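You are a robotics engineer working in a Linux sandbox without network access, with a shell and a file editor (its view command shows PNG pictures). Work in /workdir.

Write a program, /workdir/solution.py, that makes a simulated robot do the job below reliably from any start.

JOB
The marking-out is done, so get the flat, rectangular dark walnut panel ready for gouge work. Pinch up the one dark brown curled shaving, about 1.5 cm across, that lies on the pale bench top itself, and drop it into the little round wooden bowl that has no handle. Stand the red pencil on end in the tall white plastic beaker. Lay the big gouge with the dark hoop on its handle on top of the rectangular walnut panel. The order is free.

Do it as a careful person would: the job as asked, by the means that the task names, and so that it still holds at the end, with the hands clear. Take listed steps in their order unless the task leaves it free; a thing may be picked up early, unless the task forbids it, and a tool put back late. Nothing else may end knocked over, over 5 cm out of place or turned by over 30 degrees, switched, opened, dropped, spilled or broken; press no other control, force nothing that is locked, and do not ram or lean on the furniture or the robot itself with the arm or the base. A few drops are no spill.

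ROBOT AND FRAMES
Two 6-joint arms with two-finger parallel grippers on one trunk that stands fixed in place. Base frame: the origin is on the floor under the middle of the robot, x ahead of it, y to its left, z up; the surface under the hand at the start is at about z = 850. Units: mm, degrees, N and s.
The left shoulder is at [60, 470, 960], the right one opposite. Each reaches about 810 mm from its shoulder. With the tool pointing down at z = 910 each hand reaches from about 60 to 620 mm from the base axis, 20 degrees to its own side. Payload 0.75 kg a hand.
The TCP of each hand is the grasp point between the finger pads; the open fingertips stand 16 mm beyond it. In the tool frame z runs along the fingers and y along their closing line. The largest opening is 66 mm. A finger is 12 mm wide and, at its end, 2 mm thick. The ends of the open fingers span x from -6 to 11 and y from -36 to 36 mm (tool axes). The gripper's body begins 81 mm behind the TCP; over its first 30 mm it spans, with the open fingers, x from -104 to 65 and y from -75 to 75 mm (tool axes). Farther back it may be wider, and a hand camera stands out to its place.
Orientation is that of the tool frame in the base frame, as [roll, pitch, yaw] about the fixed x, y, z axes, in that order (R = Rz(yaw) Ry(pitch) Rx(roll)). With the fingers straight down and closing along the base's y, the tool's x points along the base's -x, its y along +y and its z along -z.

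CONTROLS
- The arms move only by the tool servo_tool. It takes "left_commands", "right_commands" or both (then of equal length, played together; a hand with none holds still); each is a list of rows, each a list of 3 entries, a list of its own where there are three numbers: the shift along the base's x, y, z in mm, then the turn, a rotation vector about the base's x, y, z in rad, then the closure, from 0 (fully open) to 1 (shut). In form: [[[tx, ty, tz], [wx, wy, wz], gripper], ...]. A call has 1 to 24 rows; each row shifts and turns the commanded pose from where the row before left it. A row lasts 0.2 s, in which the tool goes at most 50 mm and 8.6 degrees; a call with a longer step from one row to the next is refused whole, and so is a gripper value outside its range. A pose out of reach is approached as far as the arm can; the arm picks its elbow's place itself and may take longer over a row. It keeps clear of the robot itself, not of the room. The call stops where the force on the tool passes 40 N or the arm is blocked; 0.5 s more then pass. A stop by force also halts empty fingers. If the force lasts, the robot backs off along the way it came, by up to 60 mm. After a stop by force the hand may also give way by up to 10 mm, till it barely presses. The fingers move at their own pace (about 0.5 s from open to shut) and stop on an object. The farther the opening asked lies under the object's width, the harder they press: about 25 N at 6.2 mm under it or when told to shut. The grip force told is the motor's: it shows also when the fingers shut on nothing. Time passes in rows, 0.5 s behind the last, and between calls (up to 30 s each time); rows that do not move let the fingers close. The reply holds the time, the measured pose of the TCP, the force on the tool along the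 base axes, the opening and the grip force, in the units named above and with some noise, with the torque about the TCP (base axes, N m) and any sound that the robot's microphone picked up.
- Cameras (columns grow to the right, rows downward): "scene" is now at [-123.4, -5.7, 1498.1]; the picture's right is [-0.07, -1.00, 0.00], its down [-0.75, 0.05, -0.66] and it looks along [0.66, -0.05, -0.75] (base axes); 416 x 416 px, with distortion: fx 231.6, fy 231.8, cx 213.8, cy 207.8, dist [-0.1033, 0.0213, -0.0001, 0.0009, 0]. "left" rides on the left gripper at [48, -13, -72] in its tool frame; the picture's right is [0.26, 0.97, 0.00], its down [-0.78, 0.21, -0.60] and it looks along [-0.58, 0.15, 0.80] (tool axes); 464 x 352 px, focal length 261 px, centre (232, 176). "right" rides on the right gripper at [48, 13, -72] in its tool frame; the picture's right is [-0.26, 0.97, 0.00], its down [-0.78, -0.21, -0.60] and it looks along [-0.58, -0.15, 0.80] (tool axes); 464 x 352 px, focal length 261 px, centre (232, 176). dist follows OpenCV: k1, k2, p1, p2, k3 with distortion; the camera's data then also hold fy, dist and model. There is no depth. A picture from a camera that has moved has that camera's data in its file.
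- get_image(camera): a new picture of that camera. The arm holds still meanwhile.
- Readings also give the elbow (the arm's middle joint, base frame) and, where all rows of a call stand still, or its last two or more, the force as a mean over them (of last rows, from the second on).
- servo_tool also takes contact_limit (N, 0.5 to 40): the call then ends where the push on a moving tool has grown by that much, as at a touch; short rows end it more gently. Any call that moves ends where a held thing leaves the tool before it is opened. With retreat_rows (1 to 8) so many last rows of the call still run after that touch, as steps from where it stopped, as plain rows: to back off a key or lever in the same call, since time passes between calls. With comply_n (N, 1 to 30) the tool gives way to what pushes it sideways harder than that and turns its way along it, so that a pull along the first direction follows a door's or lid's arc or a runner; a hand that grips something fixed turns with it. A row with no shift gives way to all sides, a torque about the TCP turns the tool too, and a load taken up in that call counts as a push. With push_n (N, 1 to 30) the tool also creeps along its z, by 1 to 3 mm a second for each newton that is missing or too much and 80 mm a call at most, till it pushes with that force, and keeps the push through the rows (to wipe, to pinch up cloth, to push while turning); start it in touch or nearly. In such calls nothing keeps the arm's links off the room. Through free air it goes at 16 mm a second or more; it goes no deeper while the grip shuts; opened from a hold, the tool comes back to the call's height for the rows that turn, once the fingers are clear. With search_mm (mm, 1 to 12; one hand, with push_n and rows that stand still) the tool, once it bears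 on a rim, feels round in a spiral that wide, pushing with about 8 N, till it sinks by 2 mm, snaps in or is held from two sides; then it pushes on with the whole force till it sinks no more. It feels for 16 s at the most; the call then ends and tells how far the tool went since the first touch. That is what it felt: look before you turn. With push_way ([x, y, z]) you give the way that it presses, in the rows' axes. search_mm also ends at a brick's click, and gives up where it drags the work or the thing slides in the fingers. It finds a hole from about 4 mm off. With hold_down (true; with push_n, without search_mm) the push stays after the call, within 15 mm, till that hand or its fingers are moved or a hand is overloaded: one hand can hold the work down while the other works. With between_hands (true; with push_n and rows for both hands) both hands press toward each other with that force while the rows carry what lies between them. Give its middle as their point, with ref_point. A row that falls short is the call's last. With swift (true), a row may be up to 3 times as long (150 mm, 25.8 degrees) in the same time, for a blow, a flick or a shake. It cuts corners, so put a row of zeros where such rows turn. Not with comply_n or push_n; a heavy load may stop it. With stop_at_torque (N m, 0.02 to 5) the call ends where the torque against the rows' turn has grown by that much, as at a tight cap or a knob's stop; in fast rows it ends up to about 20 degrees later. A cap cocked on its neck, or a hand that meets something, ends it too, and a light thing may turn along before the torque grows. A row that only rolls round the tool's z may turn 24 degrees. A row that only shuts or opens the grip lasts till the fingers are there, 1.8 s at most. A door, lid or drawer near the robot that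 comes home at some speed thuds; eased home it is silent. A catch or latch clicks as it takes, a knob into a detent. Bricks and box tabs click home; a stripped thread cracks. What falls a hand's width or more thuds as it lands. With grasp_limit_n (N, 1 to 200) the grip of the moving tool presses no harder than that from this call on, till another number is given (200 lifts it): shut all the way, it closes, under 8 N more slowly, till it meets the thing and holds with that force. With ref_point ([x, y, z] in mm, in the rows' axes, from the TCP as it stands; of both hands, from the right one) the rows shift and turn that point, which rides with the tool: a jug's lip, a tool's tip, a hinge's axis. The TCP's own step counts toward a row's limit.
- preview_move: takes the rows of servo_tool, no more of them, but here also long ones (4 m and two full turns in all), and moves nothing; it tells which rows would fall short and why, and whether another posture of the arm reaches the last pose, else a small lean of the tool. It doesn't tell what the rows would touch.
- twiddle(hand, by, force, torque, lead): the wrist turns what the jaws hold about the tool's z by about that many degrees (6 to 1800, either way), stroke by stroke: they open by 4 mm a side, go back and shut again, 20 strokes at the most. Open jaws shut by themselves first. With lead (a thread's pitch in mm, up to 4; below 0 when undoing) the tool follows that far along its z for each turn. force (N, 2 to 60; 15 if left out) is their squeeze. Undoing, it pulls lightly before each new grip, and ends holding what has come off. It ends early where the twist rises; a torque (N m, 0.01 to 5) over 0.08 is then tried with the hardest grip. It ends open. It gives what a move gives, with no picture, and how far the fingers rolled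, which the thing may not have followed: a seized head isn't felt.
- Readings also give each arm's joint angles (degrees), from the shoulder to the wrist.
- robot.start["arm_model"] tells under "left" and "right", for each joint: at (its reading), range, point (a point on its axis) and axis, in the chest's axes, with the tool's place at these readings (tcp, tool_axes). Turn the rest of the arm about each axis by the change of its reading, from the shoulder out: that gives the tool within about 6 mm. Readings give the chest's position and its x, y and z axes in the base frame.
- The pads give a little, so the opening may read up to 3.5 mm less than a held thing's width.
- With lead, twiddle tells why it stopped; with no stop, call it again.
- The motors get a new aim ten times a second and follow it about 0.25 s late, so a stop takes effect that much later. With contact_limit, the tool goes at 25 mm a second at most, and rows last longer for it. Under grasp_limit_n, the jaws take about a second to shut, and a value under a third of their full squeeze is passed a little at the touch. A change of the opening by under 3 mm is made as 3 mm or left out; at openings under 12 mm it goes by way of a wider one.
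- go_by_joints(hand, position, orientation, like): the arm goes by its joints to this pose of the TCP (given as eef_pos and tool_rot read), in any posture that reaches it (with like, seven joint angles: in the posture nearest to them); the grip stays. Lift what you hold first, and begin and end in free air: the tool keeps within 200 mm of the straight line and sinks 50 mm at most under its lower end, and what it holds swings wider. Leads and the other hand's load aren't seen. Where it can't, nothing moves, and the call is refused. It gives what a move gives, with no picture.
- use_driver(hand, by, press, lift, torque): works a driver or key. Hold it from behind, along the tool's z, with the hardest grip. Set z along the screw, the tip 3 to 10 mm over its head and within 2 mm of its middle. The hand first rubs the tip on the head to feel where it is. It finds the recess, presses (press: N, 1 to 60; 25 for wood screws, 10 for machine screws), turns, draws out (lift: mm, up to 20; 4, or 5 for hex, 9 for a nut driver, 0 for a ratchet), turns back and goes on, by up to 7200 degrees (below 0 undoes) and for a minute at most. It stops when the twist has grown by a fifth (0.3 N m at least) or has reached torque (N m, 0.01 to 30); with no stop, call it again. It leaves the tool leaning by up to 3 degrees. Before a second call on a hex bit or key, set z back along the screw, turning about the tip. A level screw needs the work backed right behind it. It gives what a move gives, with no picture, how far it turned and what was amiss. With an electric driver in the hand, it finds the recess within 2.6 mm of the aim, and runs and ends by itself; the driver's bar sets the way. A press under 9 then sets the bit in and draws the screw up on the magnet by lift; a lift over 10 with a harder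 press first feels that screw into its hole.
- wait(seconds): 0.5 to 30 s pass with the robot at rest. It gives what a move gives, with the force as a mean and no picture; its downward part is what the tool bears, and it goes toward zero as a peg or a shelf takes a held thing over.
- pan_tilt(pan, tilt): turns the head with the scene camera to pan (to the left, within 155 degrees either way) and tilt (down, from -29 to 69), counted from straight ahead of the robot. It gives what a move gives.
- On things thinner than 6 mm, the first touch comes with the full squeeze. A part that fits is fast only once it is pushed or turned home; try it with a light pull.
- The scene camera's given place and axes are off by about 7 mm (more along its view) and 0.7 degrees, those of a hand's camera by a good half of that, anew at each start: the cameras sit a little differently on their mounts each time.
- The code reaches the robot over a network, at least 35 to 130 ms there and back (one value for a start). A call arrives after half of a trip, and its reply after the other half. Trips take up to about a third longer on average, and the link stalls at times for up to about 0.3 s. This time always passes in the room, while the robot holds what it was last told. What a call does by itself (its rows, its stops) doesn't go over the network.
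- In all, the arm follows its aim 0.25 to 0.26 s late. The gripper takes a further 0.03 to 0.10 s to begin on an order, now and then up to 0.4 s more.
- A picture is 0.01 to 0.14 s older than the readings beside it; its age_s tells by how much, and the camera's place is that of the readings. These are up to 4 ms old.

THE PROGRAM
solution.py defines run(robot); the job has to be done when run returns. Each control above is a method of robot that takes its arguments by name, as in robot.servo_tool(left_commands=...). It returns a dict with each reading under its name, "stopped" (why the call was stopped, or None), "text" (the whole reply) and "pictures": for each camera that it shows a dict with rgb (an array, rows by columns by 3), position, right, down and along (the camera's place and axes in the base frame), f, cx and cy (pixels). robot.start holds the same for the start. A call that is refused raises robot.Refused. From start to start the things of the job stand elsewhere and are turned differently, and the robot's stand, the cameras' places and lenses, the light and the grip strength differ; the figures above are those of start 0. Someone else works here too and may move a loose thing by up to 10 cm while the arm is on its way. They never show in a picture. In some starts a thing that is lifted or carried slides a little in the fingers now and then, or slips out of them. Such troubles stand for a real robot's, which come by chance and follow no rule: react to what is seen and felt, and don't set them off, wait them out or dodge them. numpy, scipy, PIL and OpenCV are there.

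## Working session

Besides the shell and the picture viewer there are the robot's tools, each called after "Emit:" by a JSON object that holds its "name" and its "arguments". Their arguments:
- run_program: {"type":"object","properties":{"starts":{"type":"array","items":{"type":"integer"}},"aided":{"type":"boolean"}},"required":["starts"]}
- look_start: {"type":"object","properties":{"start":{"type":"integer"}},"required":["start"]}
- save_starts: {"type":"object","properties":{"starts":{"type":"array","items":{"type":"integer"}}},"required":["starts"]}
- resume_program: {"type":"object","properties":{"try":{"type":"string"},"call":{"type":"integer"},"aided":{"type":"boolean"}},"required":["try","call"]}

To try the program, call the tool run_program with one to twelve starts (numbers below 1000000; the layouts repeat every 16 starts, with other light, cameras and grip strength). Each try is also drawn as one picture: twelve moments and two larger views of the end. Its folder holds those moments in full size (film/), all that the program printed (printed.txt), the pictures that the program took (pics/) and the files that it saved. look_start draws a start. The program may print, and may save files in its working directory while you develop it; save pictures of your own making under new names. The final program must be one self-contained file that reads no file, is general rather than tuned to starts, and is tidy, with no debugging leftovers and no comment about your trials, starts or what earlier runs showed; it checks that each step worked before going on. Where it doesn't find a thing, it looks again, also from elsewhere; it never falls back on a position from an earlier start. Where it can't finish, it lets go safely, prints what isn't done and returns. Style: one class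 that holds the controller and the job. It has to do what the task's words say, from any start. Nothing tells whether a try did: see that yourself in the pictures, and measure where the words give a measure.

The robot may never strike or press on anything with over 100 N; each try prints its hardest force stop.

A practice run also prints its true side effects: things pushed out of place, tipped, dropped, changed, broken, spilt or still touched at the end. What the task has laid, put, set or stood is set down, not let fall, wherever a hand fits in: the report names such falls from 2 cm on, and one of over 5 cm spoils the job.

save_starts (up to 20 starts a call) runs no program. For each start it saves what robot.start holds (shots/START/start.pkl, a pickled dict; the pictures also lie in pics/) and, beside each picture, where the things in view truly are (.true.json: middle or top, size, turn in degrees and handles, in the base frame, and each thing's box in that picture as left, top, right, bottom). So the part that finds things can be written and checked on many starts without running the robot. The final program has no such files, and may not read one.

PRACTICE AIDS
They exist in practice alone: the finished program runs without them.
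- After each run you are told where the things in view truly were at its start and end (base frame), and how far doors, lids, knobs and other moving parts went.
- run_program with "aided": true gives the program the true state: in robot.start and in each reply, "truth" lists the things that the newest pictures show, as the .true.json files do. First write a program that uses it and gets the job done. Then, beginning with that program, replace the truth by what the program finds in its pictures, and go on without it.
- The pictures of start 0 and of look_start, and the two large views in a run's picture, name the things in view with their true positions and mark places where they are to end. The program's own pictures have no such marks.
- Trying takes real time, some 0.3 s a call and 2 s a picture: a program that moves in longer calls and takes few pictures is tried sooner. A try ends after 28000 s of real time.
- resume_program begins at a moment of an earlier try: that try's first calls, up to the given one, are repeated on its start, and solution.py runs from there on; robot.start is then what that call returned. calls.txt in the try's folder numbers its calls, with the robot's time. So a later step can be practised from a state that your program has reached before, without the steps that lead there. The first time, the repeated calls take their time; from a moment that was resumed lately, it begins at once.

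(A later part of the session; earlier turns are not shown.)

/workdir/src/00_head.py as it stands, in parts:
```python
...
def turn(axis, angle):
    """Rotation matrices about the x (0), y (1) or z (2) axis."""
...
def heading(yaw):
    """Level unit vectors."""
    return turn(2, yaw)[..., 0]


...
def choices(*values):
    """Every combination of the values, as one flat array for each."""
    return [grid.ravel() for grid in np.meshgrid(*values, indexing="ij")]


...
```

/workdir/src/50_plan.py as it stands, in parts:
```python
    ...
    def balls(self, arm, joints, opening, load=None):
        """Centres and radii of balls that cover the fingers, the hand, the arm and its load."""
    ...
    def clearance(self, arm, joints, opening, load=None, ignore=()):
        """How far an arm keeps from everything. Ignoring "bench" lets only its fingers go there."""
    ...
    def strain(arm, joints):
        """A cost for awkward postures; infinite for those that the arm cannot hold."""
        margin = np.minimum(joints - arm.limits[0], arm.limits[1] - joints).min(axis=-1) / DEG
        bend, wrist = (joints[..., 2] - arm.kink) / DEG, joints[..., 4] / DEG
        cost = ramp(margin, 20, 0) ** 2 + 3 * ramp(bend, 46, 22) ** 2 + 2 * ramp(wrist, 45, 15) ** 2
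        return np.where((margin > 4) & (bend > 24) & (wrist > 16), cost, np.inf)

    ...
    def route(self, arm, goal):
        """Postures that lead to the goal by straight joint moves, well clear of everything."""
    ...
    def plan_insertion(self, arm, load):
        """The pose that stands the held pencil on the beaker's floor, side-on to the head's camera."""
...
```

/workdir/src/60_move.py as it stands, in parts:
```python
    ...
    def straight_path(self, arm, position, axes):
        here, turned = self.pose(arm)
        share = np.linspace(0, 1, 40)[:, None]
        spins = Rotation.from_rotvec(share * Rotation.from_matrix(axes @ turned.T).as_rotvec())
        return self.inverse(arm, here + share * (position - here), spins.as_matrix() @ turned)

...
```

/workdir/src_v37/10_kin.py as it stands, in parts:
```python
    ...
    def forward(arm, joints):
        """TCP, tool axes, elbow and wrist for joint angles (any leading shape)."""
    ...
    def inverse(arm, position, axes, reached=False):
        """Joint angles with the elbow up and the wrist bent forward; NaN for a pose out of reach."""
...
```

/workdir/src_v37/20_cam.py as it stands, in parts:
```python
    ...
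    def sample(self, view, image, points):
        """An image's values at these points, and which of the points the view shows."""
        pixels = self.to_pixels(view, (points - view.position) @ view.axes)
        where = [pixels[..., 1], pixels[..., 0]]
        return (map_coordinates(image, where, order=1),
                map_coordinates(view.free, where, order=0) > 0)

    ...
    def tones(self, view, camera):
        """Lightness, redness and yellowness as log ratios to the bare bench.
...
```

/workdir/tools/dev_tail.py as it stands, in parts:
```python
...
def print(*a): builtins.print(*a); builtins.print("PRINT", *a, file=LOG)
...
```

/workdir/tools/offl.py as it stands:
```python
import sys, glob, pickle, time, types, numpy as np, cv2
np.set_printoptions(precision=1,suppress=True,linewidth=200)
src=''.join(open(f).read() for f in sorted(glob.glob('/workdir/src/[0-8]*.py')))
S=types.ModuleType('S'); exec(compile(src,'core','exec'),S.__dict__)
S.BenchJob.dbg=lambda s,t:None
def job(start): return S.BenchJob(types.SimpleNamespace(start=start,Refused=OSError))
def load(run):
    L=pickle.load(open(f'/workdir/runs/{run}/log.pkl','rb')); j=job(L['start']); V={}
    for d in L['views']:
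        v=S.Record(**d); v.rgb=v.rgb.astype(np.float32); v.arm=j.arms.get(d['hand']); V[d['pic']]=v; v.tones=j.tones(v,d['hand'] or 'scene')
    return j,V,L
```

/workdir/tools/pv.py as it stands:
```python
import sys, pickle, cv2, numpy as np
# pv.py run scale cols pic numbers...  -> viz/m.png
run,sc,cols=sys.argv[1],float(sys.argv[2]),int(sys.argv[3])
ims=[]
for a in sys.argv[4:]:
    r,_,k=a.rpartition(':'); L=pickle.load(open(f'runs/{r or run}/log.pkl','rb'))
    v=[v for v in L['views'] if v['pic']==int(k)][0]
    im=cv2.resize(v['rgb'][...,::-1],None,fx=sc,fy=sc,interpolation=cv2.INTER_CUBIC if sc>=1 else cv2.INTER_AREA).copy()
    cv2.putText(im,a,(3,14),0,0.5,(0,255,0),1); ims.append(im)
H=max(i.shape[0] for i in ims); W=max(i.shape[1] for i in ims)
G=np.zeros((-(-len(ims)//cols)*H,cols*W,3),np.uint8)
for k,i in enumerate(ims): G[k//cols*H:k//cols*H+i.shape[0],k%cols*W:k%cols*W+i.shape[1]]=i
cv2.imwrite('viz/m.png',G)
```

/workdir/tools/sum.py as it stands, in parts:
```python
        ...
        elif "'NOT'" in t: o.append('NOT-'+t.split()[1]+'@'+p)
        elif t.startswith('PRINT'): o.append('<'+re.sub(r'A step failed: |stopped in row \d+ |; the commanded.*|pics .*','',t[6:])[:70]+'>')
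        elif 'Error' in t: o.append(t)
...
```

Emit:
{"name": "run_program", "arguments": {"starts": [225,233,219,230,231,222,223,224]}}

```text
start 225: the program ran to its end; ended at 1670 s after 795 calls; force stops 18, the hardest at 73 N; side effects: pencil on the floor; pencil was dropped, not set down; picture: runs/040_start225/film.png
truly, at the start (base frame, mm): curled shaving middle [349.0, 277.0, 853.0], turned -27.0 degrees; small wooden bowl middle [537.0, 245.0, 864.0], turned 83.0 degrees; pencil middle [274.0, -10.0, 854.0], turned 67.0 degrees; white plastic beaker middle [413.0, -287.0, 933.0], turned 175.0 degrees; hooped carving gouge middle [545.0, -45.0, 863.0], turned 88.0 degrees; walnut panel middle [421.0, -11.0, 861.0], turned -100.0 degrees; drill plug middle [650.0, 370.0, 905.0], turned 0.0 degrees
truly, at the end (base frame, mm): curled shaving middle [533.0, 234.0, 856.0], turned 38.0 degrees; small wooden bowl middle [537.0, 245.0, 864.0], turned 83.0 degrees; white plastic beaker middle [413.0, -287.0, 933.0], turned 175.0 degrees; hooped carving gouge middle [419.0, 0.0, 885.0], turned 78.0 degrees; walnut panel middle [421.0, -11.0, 861.0], turned -100.0 degrees
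truly, parts that move: sliding clamp jaw slides from -88 (shut) to 85 (open) mm: -0.5 at the start, -0.5 to -0.5 on the way, -0.5 at the end; vice handle turns from 0 (shut) to 6300 (open) degrees: 3734 at the start, 3734 to 3734 on the way, 3734 at the end; vice jaw slides from 0 (shut) to 70 (open) mm: 41.5 at the start, 41.5 to 41.5 on the way, 41.5 at the end; clamp release lever turns from 0 (shut) to 18 (open) degrees: -0 at the start, -0 to -0 on the way, -0 at the end; clamp trigger turns from 0 (shut) to 18 (open) degrees: -0 at the start, -0 to -0 on the way, -0 at the end
one
A step failed: stopped in row 5 (right hand): the force on the tool passed its limit at 73 N (the readings are from after the stop); the commanded pose is now the measured one
Backing off failed: stopped in row 4 (right hand): the force on the tool passed its limit at 47 N (the readings are from after the stop); the commanded pose is now the measured one
Backing off failed: stopped in row 4 (right hand): the force on the tool passed its limit at 40 N (the readings are from after the stop); the commanded pose is now the measured one
Backing off failed: stopped in row 4 (right hand): the force on the tool passed its limit at 50 N (the readings are from after the stop); the commanded pose is now the measured one
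A step failed: stopped in row 5 (right hand): the force on the tool passed its limit at 49 N (the readings are from after the stop); the commanded pose is now the measured one
Backing off failed: stopped in row 4 (right hand): the force on the tool passed its limit at 45 N (the readings are from after the stop); the commanded pose is now the measured one
Backing off failed: stopped in row 4 (right hand): the force on the tool passed its limit at 40 N (the readings are from after the stop); the commanded pose is now the measured one
A step failed: stopped in row 9 (right hand): the held thing left the tool; the commanded pose is now the measured one
A step failed: SLIP
A step failed: stopped in row 6 (right hand): the force on the tool passed its limit at 40 N (the readings are from after the stop); the commanded pose is now the measured one
A step failed: stopped in row 7 (right hand): the force on the tool passed its limit at 40 N (the readings are from after the stop); the commanded pose is now the measured one
A step failed: stopped in row 17 (right hand): the force on the tool passed its limit at 40 N (the readings are from after the stop); the commanded pose is now the measured one
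A step failed: stopped in row 14 (right hand): the force on the tool passed its limit at 40 N (the readings are from after the stop); the commanded pose is now the measured one
A step failed: stopped in row 3 (right hand): the force on the tool passed its limit at 40 N (the readings are from after the stop); the commanded pose is now the measured one
A step failed: stopped in row 3 (right hand): the force on the tool passed its limit at 40 N (the readings are from after the stop); the commanded pose is now the measured one
Not done: the pencil is not in the beaker

start 233: the program ran to its end; ended at 852 s after 440 calls; force stops 0; side effects: none; picture: runs/040_start233/film.png
truly, at the start (base frame, mm): curled shaving middle [377.0, 294.0, 853.0], turned 44.0 degrees; small wooden bowl middle [512.0, 346.0, 864.0], turned 52.0 degrees; pencil middle [278.0, -82.0, 854.0], turned -113.0 degrees; white plastic beaker middle [434.0, -345.0, 933.0], turned -113.0 degrees; hooped carving gouge middle [532.0, -95.0, 863.0], turned -89.0 degrees; walnut panel middle [420.0, 2.0, 861.0], turned 91.0 degrees; drill plug middle [650.0, 370.0, 905.0], turned 0.0 degrees; one-hand bar clamp middle [631.0, -315.0, 789.0], turned 10.0 degrees
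truly, at the end (base frame, mm): small wooden bowl middle [512.0, 346.0, 864.0], turned 52.0 degrees; white plastic beaker middle [429.0, -287.0, 933.0], turned -112.0 degrees; hooped carving gouge middle [424.0, 4.0, 886.0], turned -88.0 degrees; walnut panel middle [420.0, 2.0, 861.0], turned 91.0 degrees
truly, parts that move: vice handle turns from 0 (shut) to 6300 (open) degrees: 3734 at the start, 3734 to 3734 on the way, 3734 at the end; vice jaw slides from 0 (shut) to 70 (open) mm: 41.5 at the start, 41.5 to 41.5 on the way, 41.5 at the end; sliding clamp jaw slides from -88 (shut) to 85 (open) mm: -0.5 at the start, -0.5 to -0.5 on the way, -0.5 at the end; clamp release lever turns from 0 (shut) to 18 (open) degrees: -0 at the start, -0 to -0 on the way, -0 at the end; clamp trigger turns from 0 (shut) to 18 (open) degrees: -0 at the start, -0 to -0 on the way, -0 at the end
A step failed: SLIP
A step failed: SLIP
A step failed: SLIP
A step failed: SLIP
A step failed: SLIP
A step failed: SLIP
A step failed: SLIP
All done.

start 219: the program ran to its end; ended at 971 s after 482 calls; force stops 0; side effects: none; picture: runs/040_start219/film.png
truly, at the start (base frame, mm): small wooden bowl middle [563.0, 345.0, 864.0], turned 2.0 degrees; pencil middle [329.0, 7.0, 854.0], turned 101.0 degrees; white plastic beaker middle [347.0, -194.0, 933.0], turned 149.0 degrees; hooped carving gouge middle [605.0, 112.0, 863.0], turned 104.0 degrees; walnut panel middle [448.0, 85.0, 861.0], turned -82.0 degrees
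truly, at the end (base frame, mm): small wooden bowl middle [563.0, 345.0, 864.0], turned 2.0 degrees; white plastic beaker middle [347.0, -194.0, 933.0], turned 149.0 degrees; hooped carving gouge middle [449.0, 91.0, 886.0], turned 96.0 degrees; walnut panel middle [448.0, 85.0, 861.0], turned -82.0 degrees
truly, parts that move: vice handle turns from 0 (shut) to 6300 (open) degrees: 3734 at the start, 3734 to 3734 on the way, 3734 at the end; vice jaw slides from 0 (shut) to 70 (open) mm: 41.5 at the start, 41.5 to 41.5 on the way, 41.5 at the end; sliding clamp jaw slides from -88 (shut) to 85 (open) mm: -0.5 at the start, -0.5 to -0.5 on the way, -0.5 at the end; clamp release lever turns from 0 (shut) to 18 (open) degrees: -0 at the start, -0 to -0 on the way, -0 at the end; clamp trigger turns from 0 (shut) to 18 (open) degrees: -0 at the start, -0 to -0 on the way, -0 at the end
A step failed: SLIP
A step failed: the pencil is not in the fingers
A step failed: SLIP
A step failed: SLIP
A step failed: SLIP
A step failed: SLIP
A step failed: stopped in row 10 (left hand): the held thing left the tool; the commanded pose is now the measured one
A step failed: SLIP
All done.

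start 230: the program ran to its end; ended at 921 s after 467 calls; force stops 0; side effects: none; picture: runs/040_start230/film.png
truly, at the start (base frame, mm): small wooden bowl middle [548.0, 301.0, 864.0], turned -74.0 degrees; pencil middle [264.0, -25.0, 854.0], turned 84.0 degrees; white plastic beaker middle [439.0, -146.0, 933.0], turned 153.0 degrees; hooped carving gouge middle [569.0, 65.0, 863.0], turned 98.0 degrees; walnut panel middle [422.0, 97.0, 861.0], turned 66.0 degrees
truly, at the end (base frame, mm): small wooden bowl middle [548.0, 301.0, 864.0], turned -74.0 degrees; white plastic beaker middle [439.0, -146.0, 933.0], turned 153.0 degrees; hooped carving gouge middle [420.0, 93.0, 887.0], turned 67.0 degrees; walnut panel middle [422.0, 97.0, 861.0], turned 66.0 degrees
truly, parts that move: sliding clamp jaw slides from -88 (shut) to 85 (open) mm: -0.5 at the start, -0.5 to -0.5 on the way, -0.5 at the end; vice handle turns from 0 (shut) to 6300 (open) degrees: 3734 at the start, 3734 to 3734 on the way, 3734 at the end; vice jaw slides from 0 (shut) to 70 (open) mm: 41.5 at the start, 41.5 to 41.5 on the way, 41.5 at the end; clamp release lever turns from 0 (shut) to 18 (open) degrees: -0 at the start, -0 to -0 on the way, -0 at the end; clamp trigger turns from 0 (shut) to 18 (open) degrees: -0 at the start, -0 to -0 on the way, -0 at the end
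A step failed: SLIP
A step failed: SLIP
A step failed: stopped in row 14 (left hand): the held thing left the tool; the commanded pose is now the measured one
A step failed: SLIP
A step failed: SLIP
A step failed: SLIP
A step failed: SLIP
A step failed: SLIP
All done.

start 231: the program ran to its end; ended at 1159 s after 588 calls; force stops 0; side effects: none; picture: runs/040_start231/film.png
truly, at the start (base frame, mm): small wooden bowl middle [588.0, 324.0, 864.0], turned -31.0 degrees; pencil middle [331.0, 138.0, 854.0], turned -98.0 degrees; white plastic beaker middle [394.0, -136.0, 933.0], turned 20.0 degrees; hooped carving gouge middle [589.0, 133.0, 863.0], turned 75.0 degrees; walnut panel middle [431.0, 105.0, 861.0], turned 88.0 degrees
truly, at the end (base frame, mm): small wooden bowl middle [588.0, 324.0, 864.0], turned -31.0 degrees; white plastic beaker middle [394.0, -136.0, 933.0], turned 20.0 degrees; hooped carving gouge middle [429.0, 100.0, 887.0], turned 90.0 degrees; walnut panel middle [429.0, 105.0, 861.0], turned 88.0 degrees
truly, parts that move: vice handle turns from 0 (shut) to 6300 (open) degrees: 3734 at the start, 3734 to 3734 on the way, 3734 at the end; vice jaw slides from 0 (shut) to 70 (open) mm: 41.5 at the start, 41.5 to 41.5 on the way, 41.5 at the end; clamp release lever turns from 0 (shut) to 18 (open) degrees: -0 at the start, -0 to -0 on the way, -0 at the end; sliding clamp jaw slides from -88 (shut) to 85 (open) mm: -0.5 at the start, -0.5 to -0.5 on the way, -0.5 at the end; clamp trigger turns from 0 (shut) to 18 (open) degrees: -0 at the start, -0 to -0 on the way, -0 at the end
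A step failed: SLIP
A step failed: SLIP
A step failed: stopped in row 12 (right hand): the held thing left the tool; the commanded pose is now the measured one
A step failed: SLIP
A step failed: SLIP
A step failed: SLIP
A step failed: stopped in row 9 (left hand): the held thing left the tool; the commanded pose is now the measured one
A step failed: SLIP
A step failed: SLIP
All done.

start 222: the program ran to its end; ended at 1315 s after 700 calls; force stops 0; side effects: pencil is still touched; picture: runs/040_start222/film.png
truly, at the start (base frame, mm): curled shaving middle [339.0, 261.0, 853.0], turned -34.0 degrees; small wooden bowl middle [486.0, 190.0, 864.0], turned 27.0 degrees; pencil middle [315.0, -198.0, 854.0], turned -85.0 degrees; white plastic beaker middle [404.0, -268.0, 933.0], turned 20.0 degrees; hooped carving gouge middle [549.0, -89.0, 863.0], turned -105.0 degrees; walnut panel middle [417.0, -1.0, 861.0], turned -88.0 degrees; drill plug middle [650.0, 370.0, 905.0], turned 0.0 degrees; one-hand bar clamp middle [631.0, -315.0, 789.0], turned 10.0 degrees
truly, at the end (base frame, mm): curled shaving middle [494.0, 196.0, 856.0], turned -78.0 degrees; small wooden bowl middle [486.0, 190.0, 864.0], turned 27.0 degrees; pencil middle [138.0, -181.0, 836.0], turned -152.0 degrees; white plastic beaker middle [404.0, -268.0, 933.0], turned 20.0 degrees; hooped carving gouge middle [425.0, -2.0, 885.0], turned -66.0 degrees; walnut panel middle [417.0, -1.0, 861.0], turned -88.0 degrees
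truly, parts that move: vice handle turns from 0 (shut) to 6300 (open) degrees: 3734 at the start, 3734 to 3734 on the way, 3734 at the end; vice jaw slides from 0 (shut) to 70 (open) mm: 41.5 at the start, 41.5 to 41.5 on the way, 41.5 at the end; clamp release lever turns from 0 (shut) to 18 (open) degrees: -0 at the start, -0 to -0 on the way, -0 at the end; sliding clamp jaw slides from -88 (shut) to 85 (open) mm: -0.5 at the start, -0.5 to -0.5 on the way, -0.5 at the end; clamp trigger turns from 0 (shut) to 18 (open) degrees: -0 at the start, -0 to -0 on the way, -0 at the end
A step failed: SLIP
A step failed: SLIP
A step failed: stopped in row 3 (left hand): the held thing left the tool; the commanded pose is now the measured one
A step failed: SLIP
A step failed: SLIP
A step failed: the pencil is not in the fingers
A step failed: the pencil is not in the fingers
A step failed: the pencil is not in the fingers
A step failed: the pencil is not in the fingers
A step failed: SLIP
A step failed: stopped in row 7 (right hand): the held thing left the tool; the commanded pose is now the measured one
A step failed: SLIP
A step failed: the pencil is not in the fingers
A step failed: the pencil is not in the fingers
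A step failed: the pencil is not in the fingers
A step failed: the pencil is not in the fingers
A step failed: the pencil is not in the fingers
A step failed: the pencil is not in the fingers
Not done: the pencil is not in the beaker

start 223: the program ran to its end; ended at 988 s after 487 calls; force stops 0; side effects: none; picture: runs/040_start223/film.png
truly, at the start (base frame, mm): curled shaving middle [325.0, 306.0, 853.0], turned -179.0 degrees; small wooden bowl middle [470.0, 285.0, 864.0], turned -97.0 degrees; pencil middle [283.0, -223.0, 854.0], turned -137.0 degrees; white plastic beaker middle [434.0, -177.0, 933.0], turned 19.0 degrees; hooped carving gouge middle [546.0, 13.0, 863.0], turned 113.0 degrees; walnut panel middle [319.0, 39.0, 861.0], turned -70.0 degrees; drill plug middle [650.0, 370.0, 905.0], turned 0.0 degrees; one-hand bar clamp middle [631.0, -315.0, 789.0], turned 10.0 degrees
truly, at the end (base frame, mm): small wooden bowl middle [470.0, 285.0, 864.0], turned -97.0 degrees; white plastic beaker middle [434.0, -177.0, 933.0], turned 19.0 degrees; hooped carving gouge middle [316.0, 38.0, 885.0], turned 140.0 degrees; walnut panel middle [319.0, 39.0, 861.0], turned -70.0 degrees
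truly, parts that move: clamp release lever turns from 0 (shut) to 18 (open) degrees: -0 at the start, -0 to -0 on the way, -0 at the end; sliding clamp jaw slides from -88 (shut) to 85 (open) mm: -0.5 at the start, -0.5 to -0.5 on the way, -0.5 at the end; vice handle turns from 0 (shut) to 6300 (open) degrees: 3734 at the start, 3734 to 3734 on the way, 3734 at the end; vice jaw slides from 0 (shut) to 70 (open) mm: 41.5 at the start, 41.5 to 41.5 on the way, 41.5 at the end; clamp trigger turns from 0 (shut) to 18 (open) degrees: -0 at the start, -0 to -0 on the way, -0 at the end
A step failed: SLIP
A step failed: the shaving is not in the fingers
A step failed: the shaving is not in the fingers
A step failed: SLIP
A step failed: SLIP
A step failed: SLIP
A step failed: SLIP
A step failed: SLIP
A step failed: SLIP
All done.

start 224: the program ran to its end; ended at 897 s after 468 calls; force stops 0; side effects: none; picture: runs/040_start224/film.png
truly, at the start (base frame, mm): small wooden bowl middle [542.0, 341.0, 864.0], turned -75.0 degrees; pencil middle [285.0, -53.0, 854.0], turned 75.0 degrees; white plastic beaker middle [315.0, -223.0, 933.0], turned -51.0 degrees; hooped carving gouge middle [522.0, 42.0, 863.0], turned -76.0 degrees; walnut panel middle [320.0, 197.0, 861.0], turned -144.0 degrees
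truly, at the end (base frame, mm): small wooden bowl middle [544.0, 342.0, 864.0], turned -74.0 degrees; white plastic beaker middle [315.0, -223.0, 933.0], turned -51.0 degrees; hooped carving gouge middle [319.0, 189.0, 885.0], turned -143.0 degrees; walnut panel middle [320.0, 197.0, 861.0], turned -144.0 degrees; drill plug middle [650.0, 470.0, 905.0], turned 0.0 degrees
truly, parts that move: sliding clamp jaw slides from -88 (shut) to 85 (open) mm: -0.5 at the start, -0.5 to -0.5 on the way, -0.5 at the end; vice handle turns from 0 (shut) to 6300 (open) degrees: 3734 at the start, 3734 to 3734 on the way, 3734 at the end; vice jaw slides from 0 (shut) to 70 (open) mm: 41.5 at the start, 41.5 to 41.5 on the way, 41.5 at the end; clamp release lever turns from 0 (shut) to 18 (open) degrees: -0 at the start, -0 to -0 on the way, -0 at the end; clamp trigger turns from 0 (shut) to 18 (open) degrees: -0 at the start, -0 to -0 on the way, -0 at the end
A step failed: SLIP
A step failed: SLIP
A step failed: SLIP
A step failed: SLIP
A step failed: SLIP
A step failed: stopped in row 13 (right hand): the held thing left the tool; the commanded pose is now the measured one
A step failed: SLIP
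A step failed: SLIP
All done.
```

```bash
cd /workdir; for s in 225 222; do echo "--- $s"; grep -v 'shift miss\|  step \|  head [bgp][oea][wuna]\|eased\|beaker' runs/040_start$s/log.txt | awk '/stand_pencil/{f=1} f' | sed "s/'left_wrist.*'right_eef/ ../; s/'left_eef_pos': \[[^]]*\],//; s/; the commanded.*//; s/(the readings.*//; s/, 'right_width.*//" | cut -c1-125 | head -52; done
```

```text
--- 225
--- 222
```

```bash
cd /workdir; for s in 225 222; do echo "--- $s"; awk '/stand_pencil/{f=1} f' runs/040_start$s/log.txt | grep 'pencil\|PRINT\|STOP' | grep -v "'NOT'\|==" | sed "s/'left_wrist.*'right_eef/ ../; s/'left_eef_pos': \[[^]]*\],//; s/; the commanded.*//; s/(the readings.*//; s/, 'right_width.*//; s/ F \[.*//" | cut -c1-115 | grep -v 'head pencil' | head -34; done
```

```text
--- 225
[175 p44 t349]   hand pencil (fit=(0.66), place=([289.,   3., 850.]), yaw=(1.21), seen=(1.0))
[182 p47 t370]   hand pencil (fit=(0.84), place=([286.,  -5., 850.]), yaw=(1.16), seen=(0.92))
[186 p49 t378]   hand pencil (fit=(0.72), place=([286.,  -4., 850.]), yaw=(1.16), seen=(0.77))
[196 p49 t392]   gripped pencil width 5.4 force 26.9 off [-1.6 -0.6  1.5]
[199 p49 t398] RES slip pencil at [286.5 -68.7 910.9]
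PRINT A step failed: SLIP
[207 p50 t412]   NEW PLACE pencil
[212 p52 t426]   hand pencil (fit=(0.91), place=([283.6, -30.6, 850. ]), yaw=(1.20), seen=(1.0))
[219 p55 t446]   hand pencil (fit=(0.90), place=([284.6, -27.6, 850. ]), yaw=(1.20), seen=(1.0))
[222 p57 t452]   hand pencil (fit=(0.76), place=([285.6, -24.6, 850. ]), yaw=(1.21), seen=(0.83))
[232 p57 t466]   gripped pencil width 5.4 force 26.9 off [-0.7 -0.8  1.2]
[256 p58 t501]   hand pencil (fit=(0.91), place=([284.6, -27.6, 850. ]), yaw=(1.72), seen=(1.0))
[261 p60 t516]   hand pencil (fit=(0.40), place=([283.6, -28.6, 850. ]), yaw=(1.74), seen=(0.44))
[271 p60 t530]   gripped pencil width 6.8 force 27.3 off [ 0.8 -0.4  3. ]
[274 p60 t538] RES slip pencil at [ 275.2  -81.5 1042.8]
PRINT A step failed: SLIP
[336 p78 t699]   hand pencil (fit=(0.55), place=([ 635.7, -480.1,  850. ]), yaw=(1.57), seen=(0.99))
[338 p79 t702]   hand pencil (fit=(0.59), place=([ 629.7, -546.1,  850. ]), yaw=(1.57), seen=(1.0))
[340 p80 t705]   hand pencil (fit=(0.58), place=([ 629.7, -542.1,  850. ]), yaw=(1.55), seen=(1.0))
[346 p83 t720]   hand pencil (fit=(0.63), place=([ 618.7, -535.1,  850. ]), yaw=(1.55), seen=(1.0))
[351 p85 t734]   hand pencil (fit=(0.56), place=([ 618.7, -550.1,  850. ]), yaw=(1.55), seen=(0.90))
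[353 p86 t740]   hand pencil (fit=(0.56), place=([ 633.7, -446.1,  850. ]), yaw=(1.55), seen=(0.99))
[355 p87 t743]   hand pencil (fit=(0.60), place=([ 616.7, -476.1,  850. ]), yaw=(1.57), seen=(0.99))
[358 p89 t748]   hand pencil (fit=(0.61), place=([ 619.7, -504.1,  850. ]), yaw=(1.57), seen=(1.0))
[360 p90 t754]   hand pencil (fit=(0.61), place=([ 617.7, -538.1,  850. ]), yaw=(1.55), seen=(0.99))
[363 p92 t759]   hand pencil (fit=(0.45), place=([ 635.7, -550.1,  850. ]), yaw=(1.55), seen=(0.84))
[365 p93 t765]   hand pencil (fit=(0.59), place=([ 618.7, -532.1,  850. ]), yaw=(1.55), seen=(1.0))
[368 p95 t770]   hand pencil (fit=(0.58), place=([ 618.7, -551.1,  850. ]), yaw=(1.55), seen=(0.94))
[370 p96 t776]   hand pencil (fit=(0.56), place=([ 617.7, -437.1,  850. ]), yaw=(1.57), seen=(1.0))
[372 p97 t779]   hand pencil (fit=(0.59), place=([ 617.7, -477.1,  850. ]), yaw=(1.57), seen=(1.0))
[374 p98 t781]   hand pencil (fit=(0.60), place=([ 616.7, -523.1,  850. ]), yaw=(1.55), seen=(0.98))
[379 p100 t796]   hand pencil (fit=(0.57), place=([ 626.9, -517.9,  850. ]), yaw=(1.57), seen=(0.99))
[381 p101 t798]   hand pencil (fit=(0.57), place=([ 630.9, -523.9,  850. ]), yaw=(1.55), seen=(1.0))
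[384 p103 t805]   hand pencil (fit=(0.59), place=([ 615.9, -549.9,  850. ]), yaw=(1.55), seen=(1.0))
--- 222
[133 p37 t243]   hand pencil (fit=(0.91), place=([ 318., -203.,  850.]), yaw=(1.64), seen=(1.0))
[138 p40 t254]   hand pencil (fit=(0.40), place=([ 319., -203.,  850.]), yaw=(1.67), seen=(0.43))
[149 p40 t268]   gripped pencil width 6.6 force 33.2 off [-1.   0.1 -0.6]
[152 p40 t275] RES slip pencil at [ 322.2 -137.   965.8]
PRINT A step failed: SLIP
[165 p43 t300]   hand pencil (fit=(0.90), place=([ 318.8, -205.5,  850. ]), yaw=(1.62), seen=(1.0))
[169 p46 t305]   hand pencil (fit=(0.38), place=([ 318.8, -204.5,  850. ]), yaw=(1.62), seen=(0.41))
[183 p46 t324]   gripped pencil width 6.6 force 33.3 off [ 1.2 -1.2 -0.7]
[186 p46 t332] RES slip pencil at [ 255.2 -134.3  998.9]
PRINT A step failed: SLIP
[194 p47 t345]   NEW PLACE pencil
[199 p49 t360]   hand pencil (fit=(0.81), place=([ 134.6, -187.4,  850. ]), yaw=(0.47), seen=(1.0))
[203 p52 t365]   hand pencil (fit=(0.39), place=([ 134.6, -188.4,  850. ]), yaw=(0.49), seen=(0.43))
[216 p52 t382]   gripped pencil width 0.0 force 25.8 off [-0.5 -1.1 -9.3]
PRINT A step failed: the pencil is not in the fingers
[226 p53 t403]   NEW PLACE pencil
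[231 p55 t418]   hand pencil (fit=(0.81), place=([ 134.7, -187.5,  850. ]), yaw=(0.47), seen=(1.0))
[235 p58 t424]   hand pencil (fit=(0.41), place=([ 134.7, -188.5,  850. ]), yaw=(0.49), seen=(0.45))
[248 p58 t440]   gripped pencil width 0.0 force 25.4 off [ 0.8 -0.4 -8.2]
PRINT A step failed: the pencil is not in the fingers
[263 p61 t476]   hand pencil (fit=(0.80), place=([ 135.7, -187.5,  850. ]), yaw=(0.47), seen=(1.0))
[267 p64 t482]   hand pencil (fit=(0.39), place=([ 134.7, -188.5,  850. ]), yaw=(0.49), seen=(0.43))
[280 p64 t498]   gripped pencil width 0.0 force 26.0 off [ 0.3  0.3 -8.1]
PRINT A step failed: the pencil is not in the fingers
[290 p65 t520]   NEW PLACE pencil
[295 p67 t535]   hand pencil (fit=(0.80), place=([ 135.7, -187.8,  850. ]), yaw=(0.49), seen=(1.0))
[299 p70 t541]   hand pencil (fit=(0.40), place=([ 134.7, -188.8,  850. ]), yaw=(0.49), seen=(0.44))
[312 p70 t557]   gripped pencil width 0.0 force 26.1 off [ 0.6 -0.7 -8.5]
PRINT A step failed: the pencil is not in the fingers
[322 p71 t580]   NEW PLACE pencil
PRINT A step failed: SLIP
   STOP {  .._pos': [455.9, -19.7, 935.6], 'right_wrist_force': [-6.1, -6.7, -3.2]
PRINT A step failed: stopped in row 7 (right hand): the held thing left the tool
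PRINT A step failed: SLIP
```

```bash
cd /workdir; python tools/pv.py 040_start225 1 3 61 79 80 ; cp viz/m.png viz/a.png; python tools/pv.py 040_start222 1 3 47 49 52; python -c "
import cv2,numpy as np
a,b=cv2.imread('viz/a.png'),cv2.imread('viz/m.png'); cv2.imwrite('viz/m.png',np.vstack([a,b]))"
```

```text
(no output)
```

View /workdir/viz/m.png

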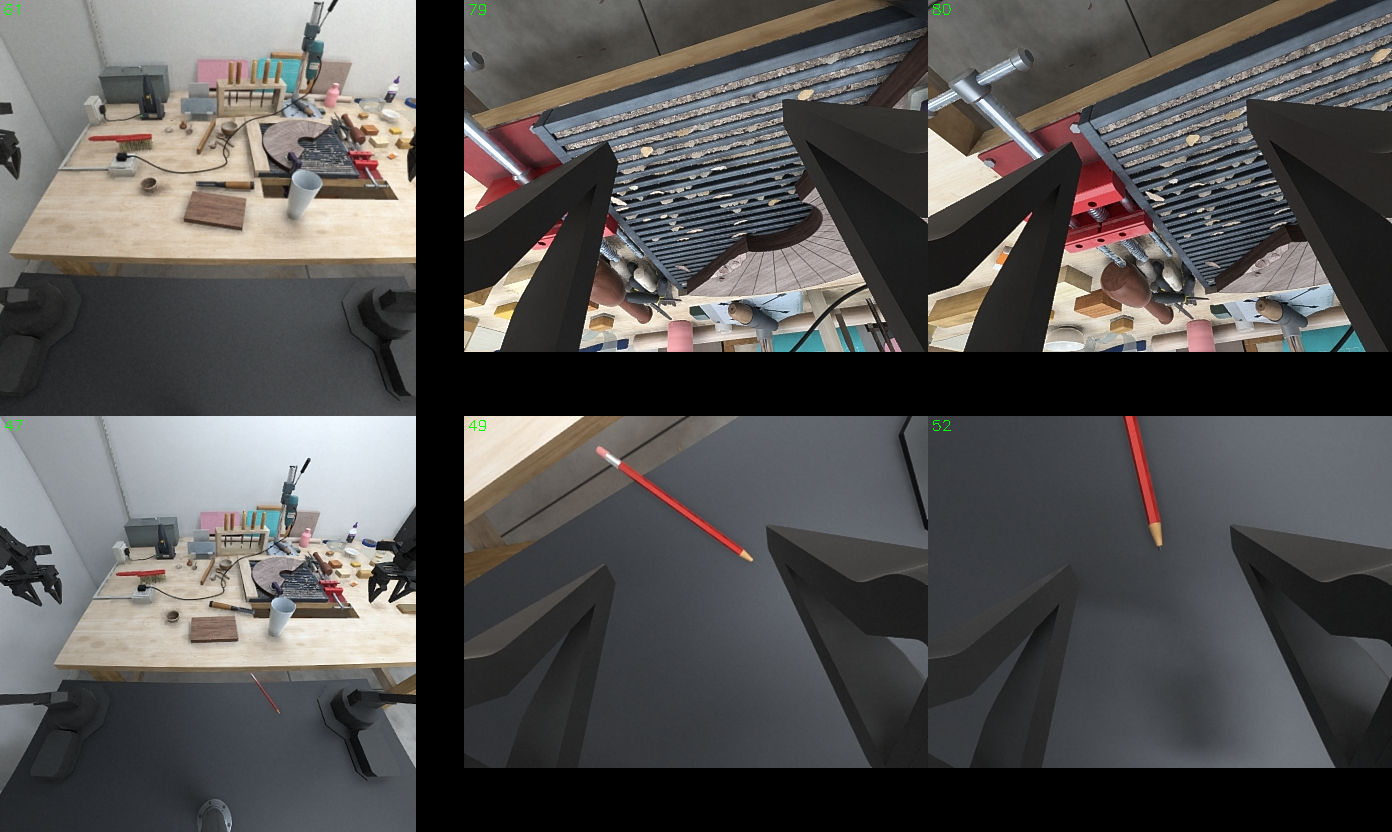

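```bash
cd /workdir; cat > tools/t_red.py <<'E'
import sys,re; sys.path.insert(0,'tools')
from offl import *
np.set_printoptions(precision=2)
for d in sorted(glob.glob('runs/02[346]_*')+glob.glob('runs/039_*')+['runs/040_start225']):
    j,V,L=load(d[5:]); o=[]
    for m in re.finditer(r'p(\d+) t\d+\]\s+hand pencil \(fit=\(([\d.]+)\), place=\(\[ *([-\d.]+) *, *([-\d.]+) *,.*?yaw=\(([-\d.]+)\)',open(d+'/log.txt').read()):
        v=V[int(m.group(1))]; c=np.array([float(m.group(3)),float(m.group(4)),854]); pts=c+np.linspace(-60,60,41)[:,None]*S.heading(float(m.group(5)))
        r,sh=j.sample(v,v.tones[...,1]-v.tones[...,2],pts); l,_=j.sample(v,v.tones[...,0],pts)
        if sh.sum()>5: o.append((np.median(r[sh]),np.median(l[sh])))
    o=np.array(o); print(d[5:8]+d[14:],np.round(np.sort(o[:,0])[[0,len(o)//2,-1]],2),end=' ')
E
python tools/t_red.py; echo
cat > tools/t_route.py <<'E'
import sys; sys.path.insert(0,'tools')
from offl import *
for d in sorted(glob.glob('runs/039_*')):
    j,V,L=load(d[5:]); o=[]
    vs=[v for v in V.values() if v.arms['right']['load'] and v.arms['right']['load']['name']=='pencil' and v.arms['right']['pose'][0][2]>1100]
    if not vs: continue
    v=vs[0]; a=j.arms['right']; j.things={k:S.Record(**t) for k,t in v.things.items()}; a.errors=v.arms['right']['errors']; a.load=S.Record(**v.arms['right']['load']); a.opening=6
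    p=j.things['pencil']; axes=S.turn(2,p.yaw)@a.load.axes; pos=p.place-axes@a.load.foot+55*S.UP; q0=j.inverse(a,pos,axes); j.joints=lambda arm:q0
    plan=j.plan_insertion(a,a.load); goal=j.inverse(a,plan.position+183*S.UP,plan.axes)
    path=j.straight_path(a,plan.position+183*S.UP,plan.axes)
    if np.isfinite(j.strain(a,path)).all() and j.clearance(a,path,6,a.load).min()>12: k='S'
    else: w=[q0]+list(j.route(a,goal)); path=np.vstack([np.linspace(x,y,30) for x,y in zip(w,w[1:])]); k='R%d'%(len(w)-1)
    P,A=j.forward(a,path)[:2]; c=P+A@a.load.balls[5,:3]; s=np.append(0,np.cumsum(np.linalg.norm(np.diff(c,axis=0),axis=1)))
    print(d[14:],k,'len %.0f'%s[-1],' '.join('(%.0f,%.0f,%.0f)'%(*c[i,:2],c[i,2]-850) for i in np.searchsorted(s,np.linspace(0,s[-1]-1e-6,7))))
E
python tools/t_route.py
```

```text
023200 [0.89 0.93 0.93] 023201 [0.87 0.97 1.03] 023202 [0.35 0.85 0.85] 023203 [0.68 0.93 0.98] 023204 [0.89 0.95 1.01] 023205 [0.86 0.88 0.88] 023206 [0.87 0.92 0.92] 023207 [0.87 0.94 0.97] 
223 R2 len 468 (276,-222,59) (324,-195,132) (351,-179,192) (376,-166,271) (389,-162,344) (401,-162,349) (427,-157,276)
224 R2 len 404 (365,-48,59) (354,-71,124) (341,-106,188) (330,-143,243) (321,-178,294) (311,-206,341) (310,-207,276)
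225 R2 len 413 (283,-206,59) (327,-206,122) (357,-208,182) (380,-217,246) (396,-235,320) (406,-252,333) (426,-279,276)
226 R3 len 459 (415,-113,59) (379,-105,125) (363,-82,201) (362,-87,255) (384,-159,273) (390,-233,294) (403,-261,276)
227 R3 len 563 (388,-68,55) (462,-89,115) (514,-97,199) (540,-102,285) (497,-140,302) (422,-203,301) (400,-229,276)
228 R3 len 552 (336,-62,59) (416,-62,113) (478,-63,191) (518,-74,259) (533,-129,303) (501,-212,303) (490,-250,276)
229 R3 len 426 (349,-76,59) (366,-94,125) (351,-74,191) (344,-66,251) (368,-121,294) (373,-178,334) (374,-187,276)
230 R2 len 377 (278,-30,59) (296,-21,128) (319,-43,178) (349,-76,215) (387,-114,252) (431,-150,296) (453,-146,276)
231 R3 len 446 (321,140,59) (320,135,137) (310,84,190) (309,18,227) (325,-51,255) (357,-106,285) (387,-112,276)
232 R3 len 491 (315,-101,53) (356,-112,125) (385,-127,200) (402,-145,279) (408,-179,335) (400,-256,337) (415,-294,276)
233 R2 len 417 (306,-187,59) (350,-217,116) (378,-234,173) (399,-254,233) (413,-279,302) (420,-302,334) (440,-329,276)
234 R3 len 460 (438,-57,59) (462,-101,118) (455,-122,193) (435,-121,271) (426,-191,277) (396,-262,296) (395,-284,276)Traceback (most recent call last):
  File "/workdir/tools/t_red.py", line 10, in <module>
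    o=np.array(o); print(d[5:8]+d[14:],np.round(np.sort(o[:,0])[[0,len(o)//2,-1]],2),end=' ')
                                                        ~^^^^^
IndexError: too many indices for array: array is 1-dimensional, but 2 were indexed
```

```bash
cd /workdir; sed -i 's/    o=np.array(o); print(d/    if o: o=np.array(o); print(d/' tools/t_red.py; python tools/t_red.py; echo; python - <<'E'
import sys; sys.path.insert(0,'tools')
from offl import *
np.set_printoptions(precision=2)
j,V,L=load('039_start234')
for k,v in V.items():
    if v.hand and 'panel' in v.things:
        t=v.things['panel']; pts=t['place']+22*S.UP+np.column_stack(S.choices(np.linspace(-80,80,20),np.linspace(-50,50,20),[0]))@S.turn(2,-t['yaw'])
        r,sh=j.sample(v,v.tones[...,1]-v.tones[...,2],pts)
        if sh.mean()>0.7: print(k,np.percentile(r[sh],[5,50,99]),end=' ')
E
```

```text
023200 [0.89 0.93 0.93] 023201 [0.87 0.97 1.03] 023202 [0.35 0.85 0.85] 023203 [0.68 0.93 0.98] 023204 [0.89 0.95 1.01] 023205 [0.86 0.88 0.88] 023206 [0.87 0.92 0.92] 023207 [0.87 0.94 0.97] 023209 [0.8  0.8  0.95] 023210 [0.82 0.92 0.92] 023211 [0.92 0.96 0.96] 024208 [0.7  0.88 0.97] 024212 [0.44 0.89 0.89] 024213 [0.91 0.98 0.98] 024214 [0.84 0.93 0.93] 024215 [0.95 0.98 0.98] 024216 [0.86 0.9  0.9 ] 024217 [0.86 0.97 1.01] 024218 [0.31 0.85 0.85] 024219 [0.61 0.77 0.99] 024220 [0.85 0.96 1.01] 024221 [0.87 0.89 0.89] 024222 [0.84 0.9  0.9 ] 02613 [0.85 0.89 0.89] 026208 [0.71 0.86 0.93] 026214 [0.83 0.93 0.93] 026215 [0.97 1.   1.  ] 02649 [0.43 0.8  0.94] 02668 [0.49 0.88 0.88] 039223 [0.86 0.93 0.98] 039224 [0.7  0.9  0.94] 039225 [0.62 0.76 0.92] 039226 [0.79 0.89 1.01] 039227 [0.93 0.95 0.96] 039228 [0.49 0.89 0.89] 039229 [0.87 0.96 0.96] 039230 [0.88 0.91 0.91] 039231 [0.94 0.99 0.99] 039232 [0.88 0.91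 0.91] 039233 [0.9  1.02 1.1 ] 039234 [0.34 0.86 0.86] 040225 [0.04 0.06 0.96] 
12 [0.09 0.11 0.14] 30 [0.09 0.11 0.15] 36 [-0.1   0.11  0.14] 37 [-0.11  0.1   0.14] 
```

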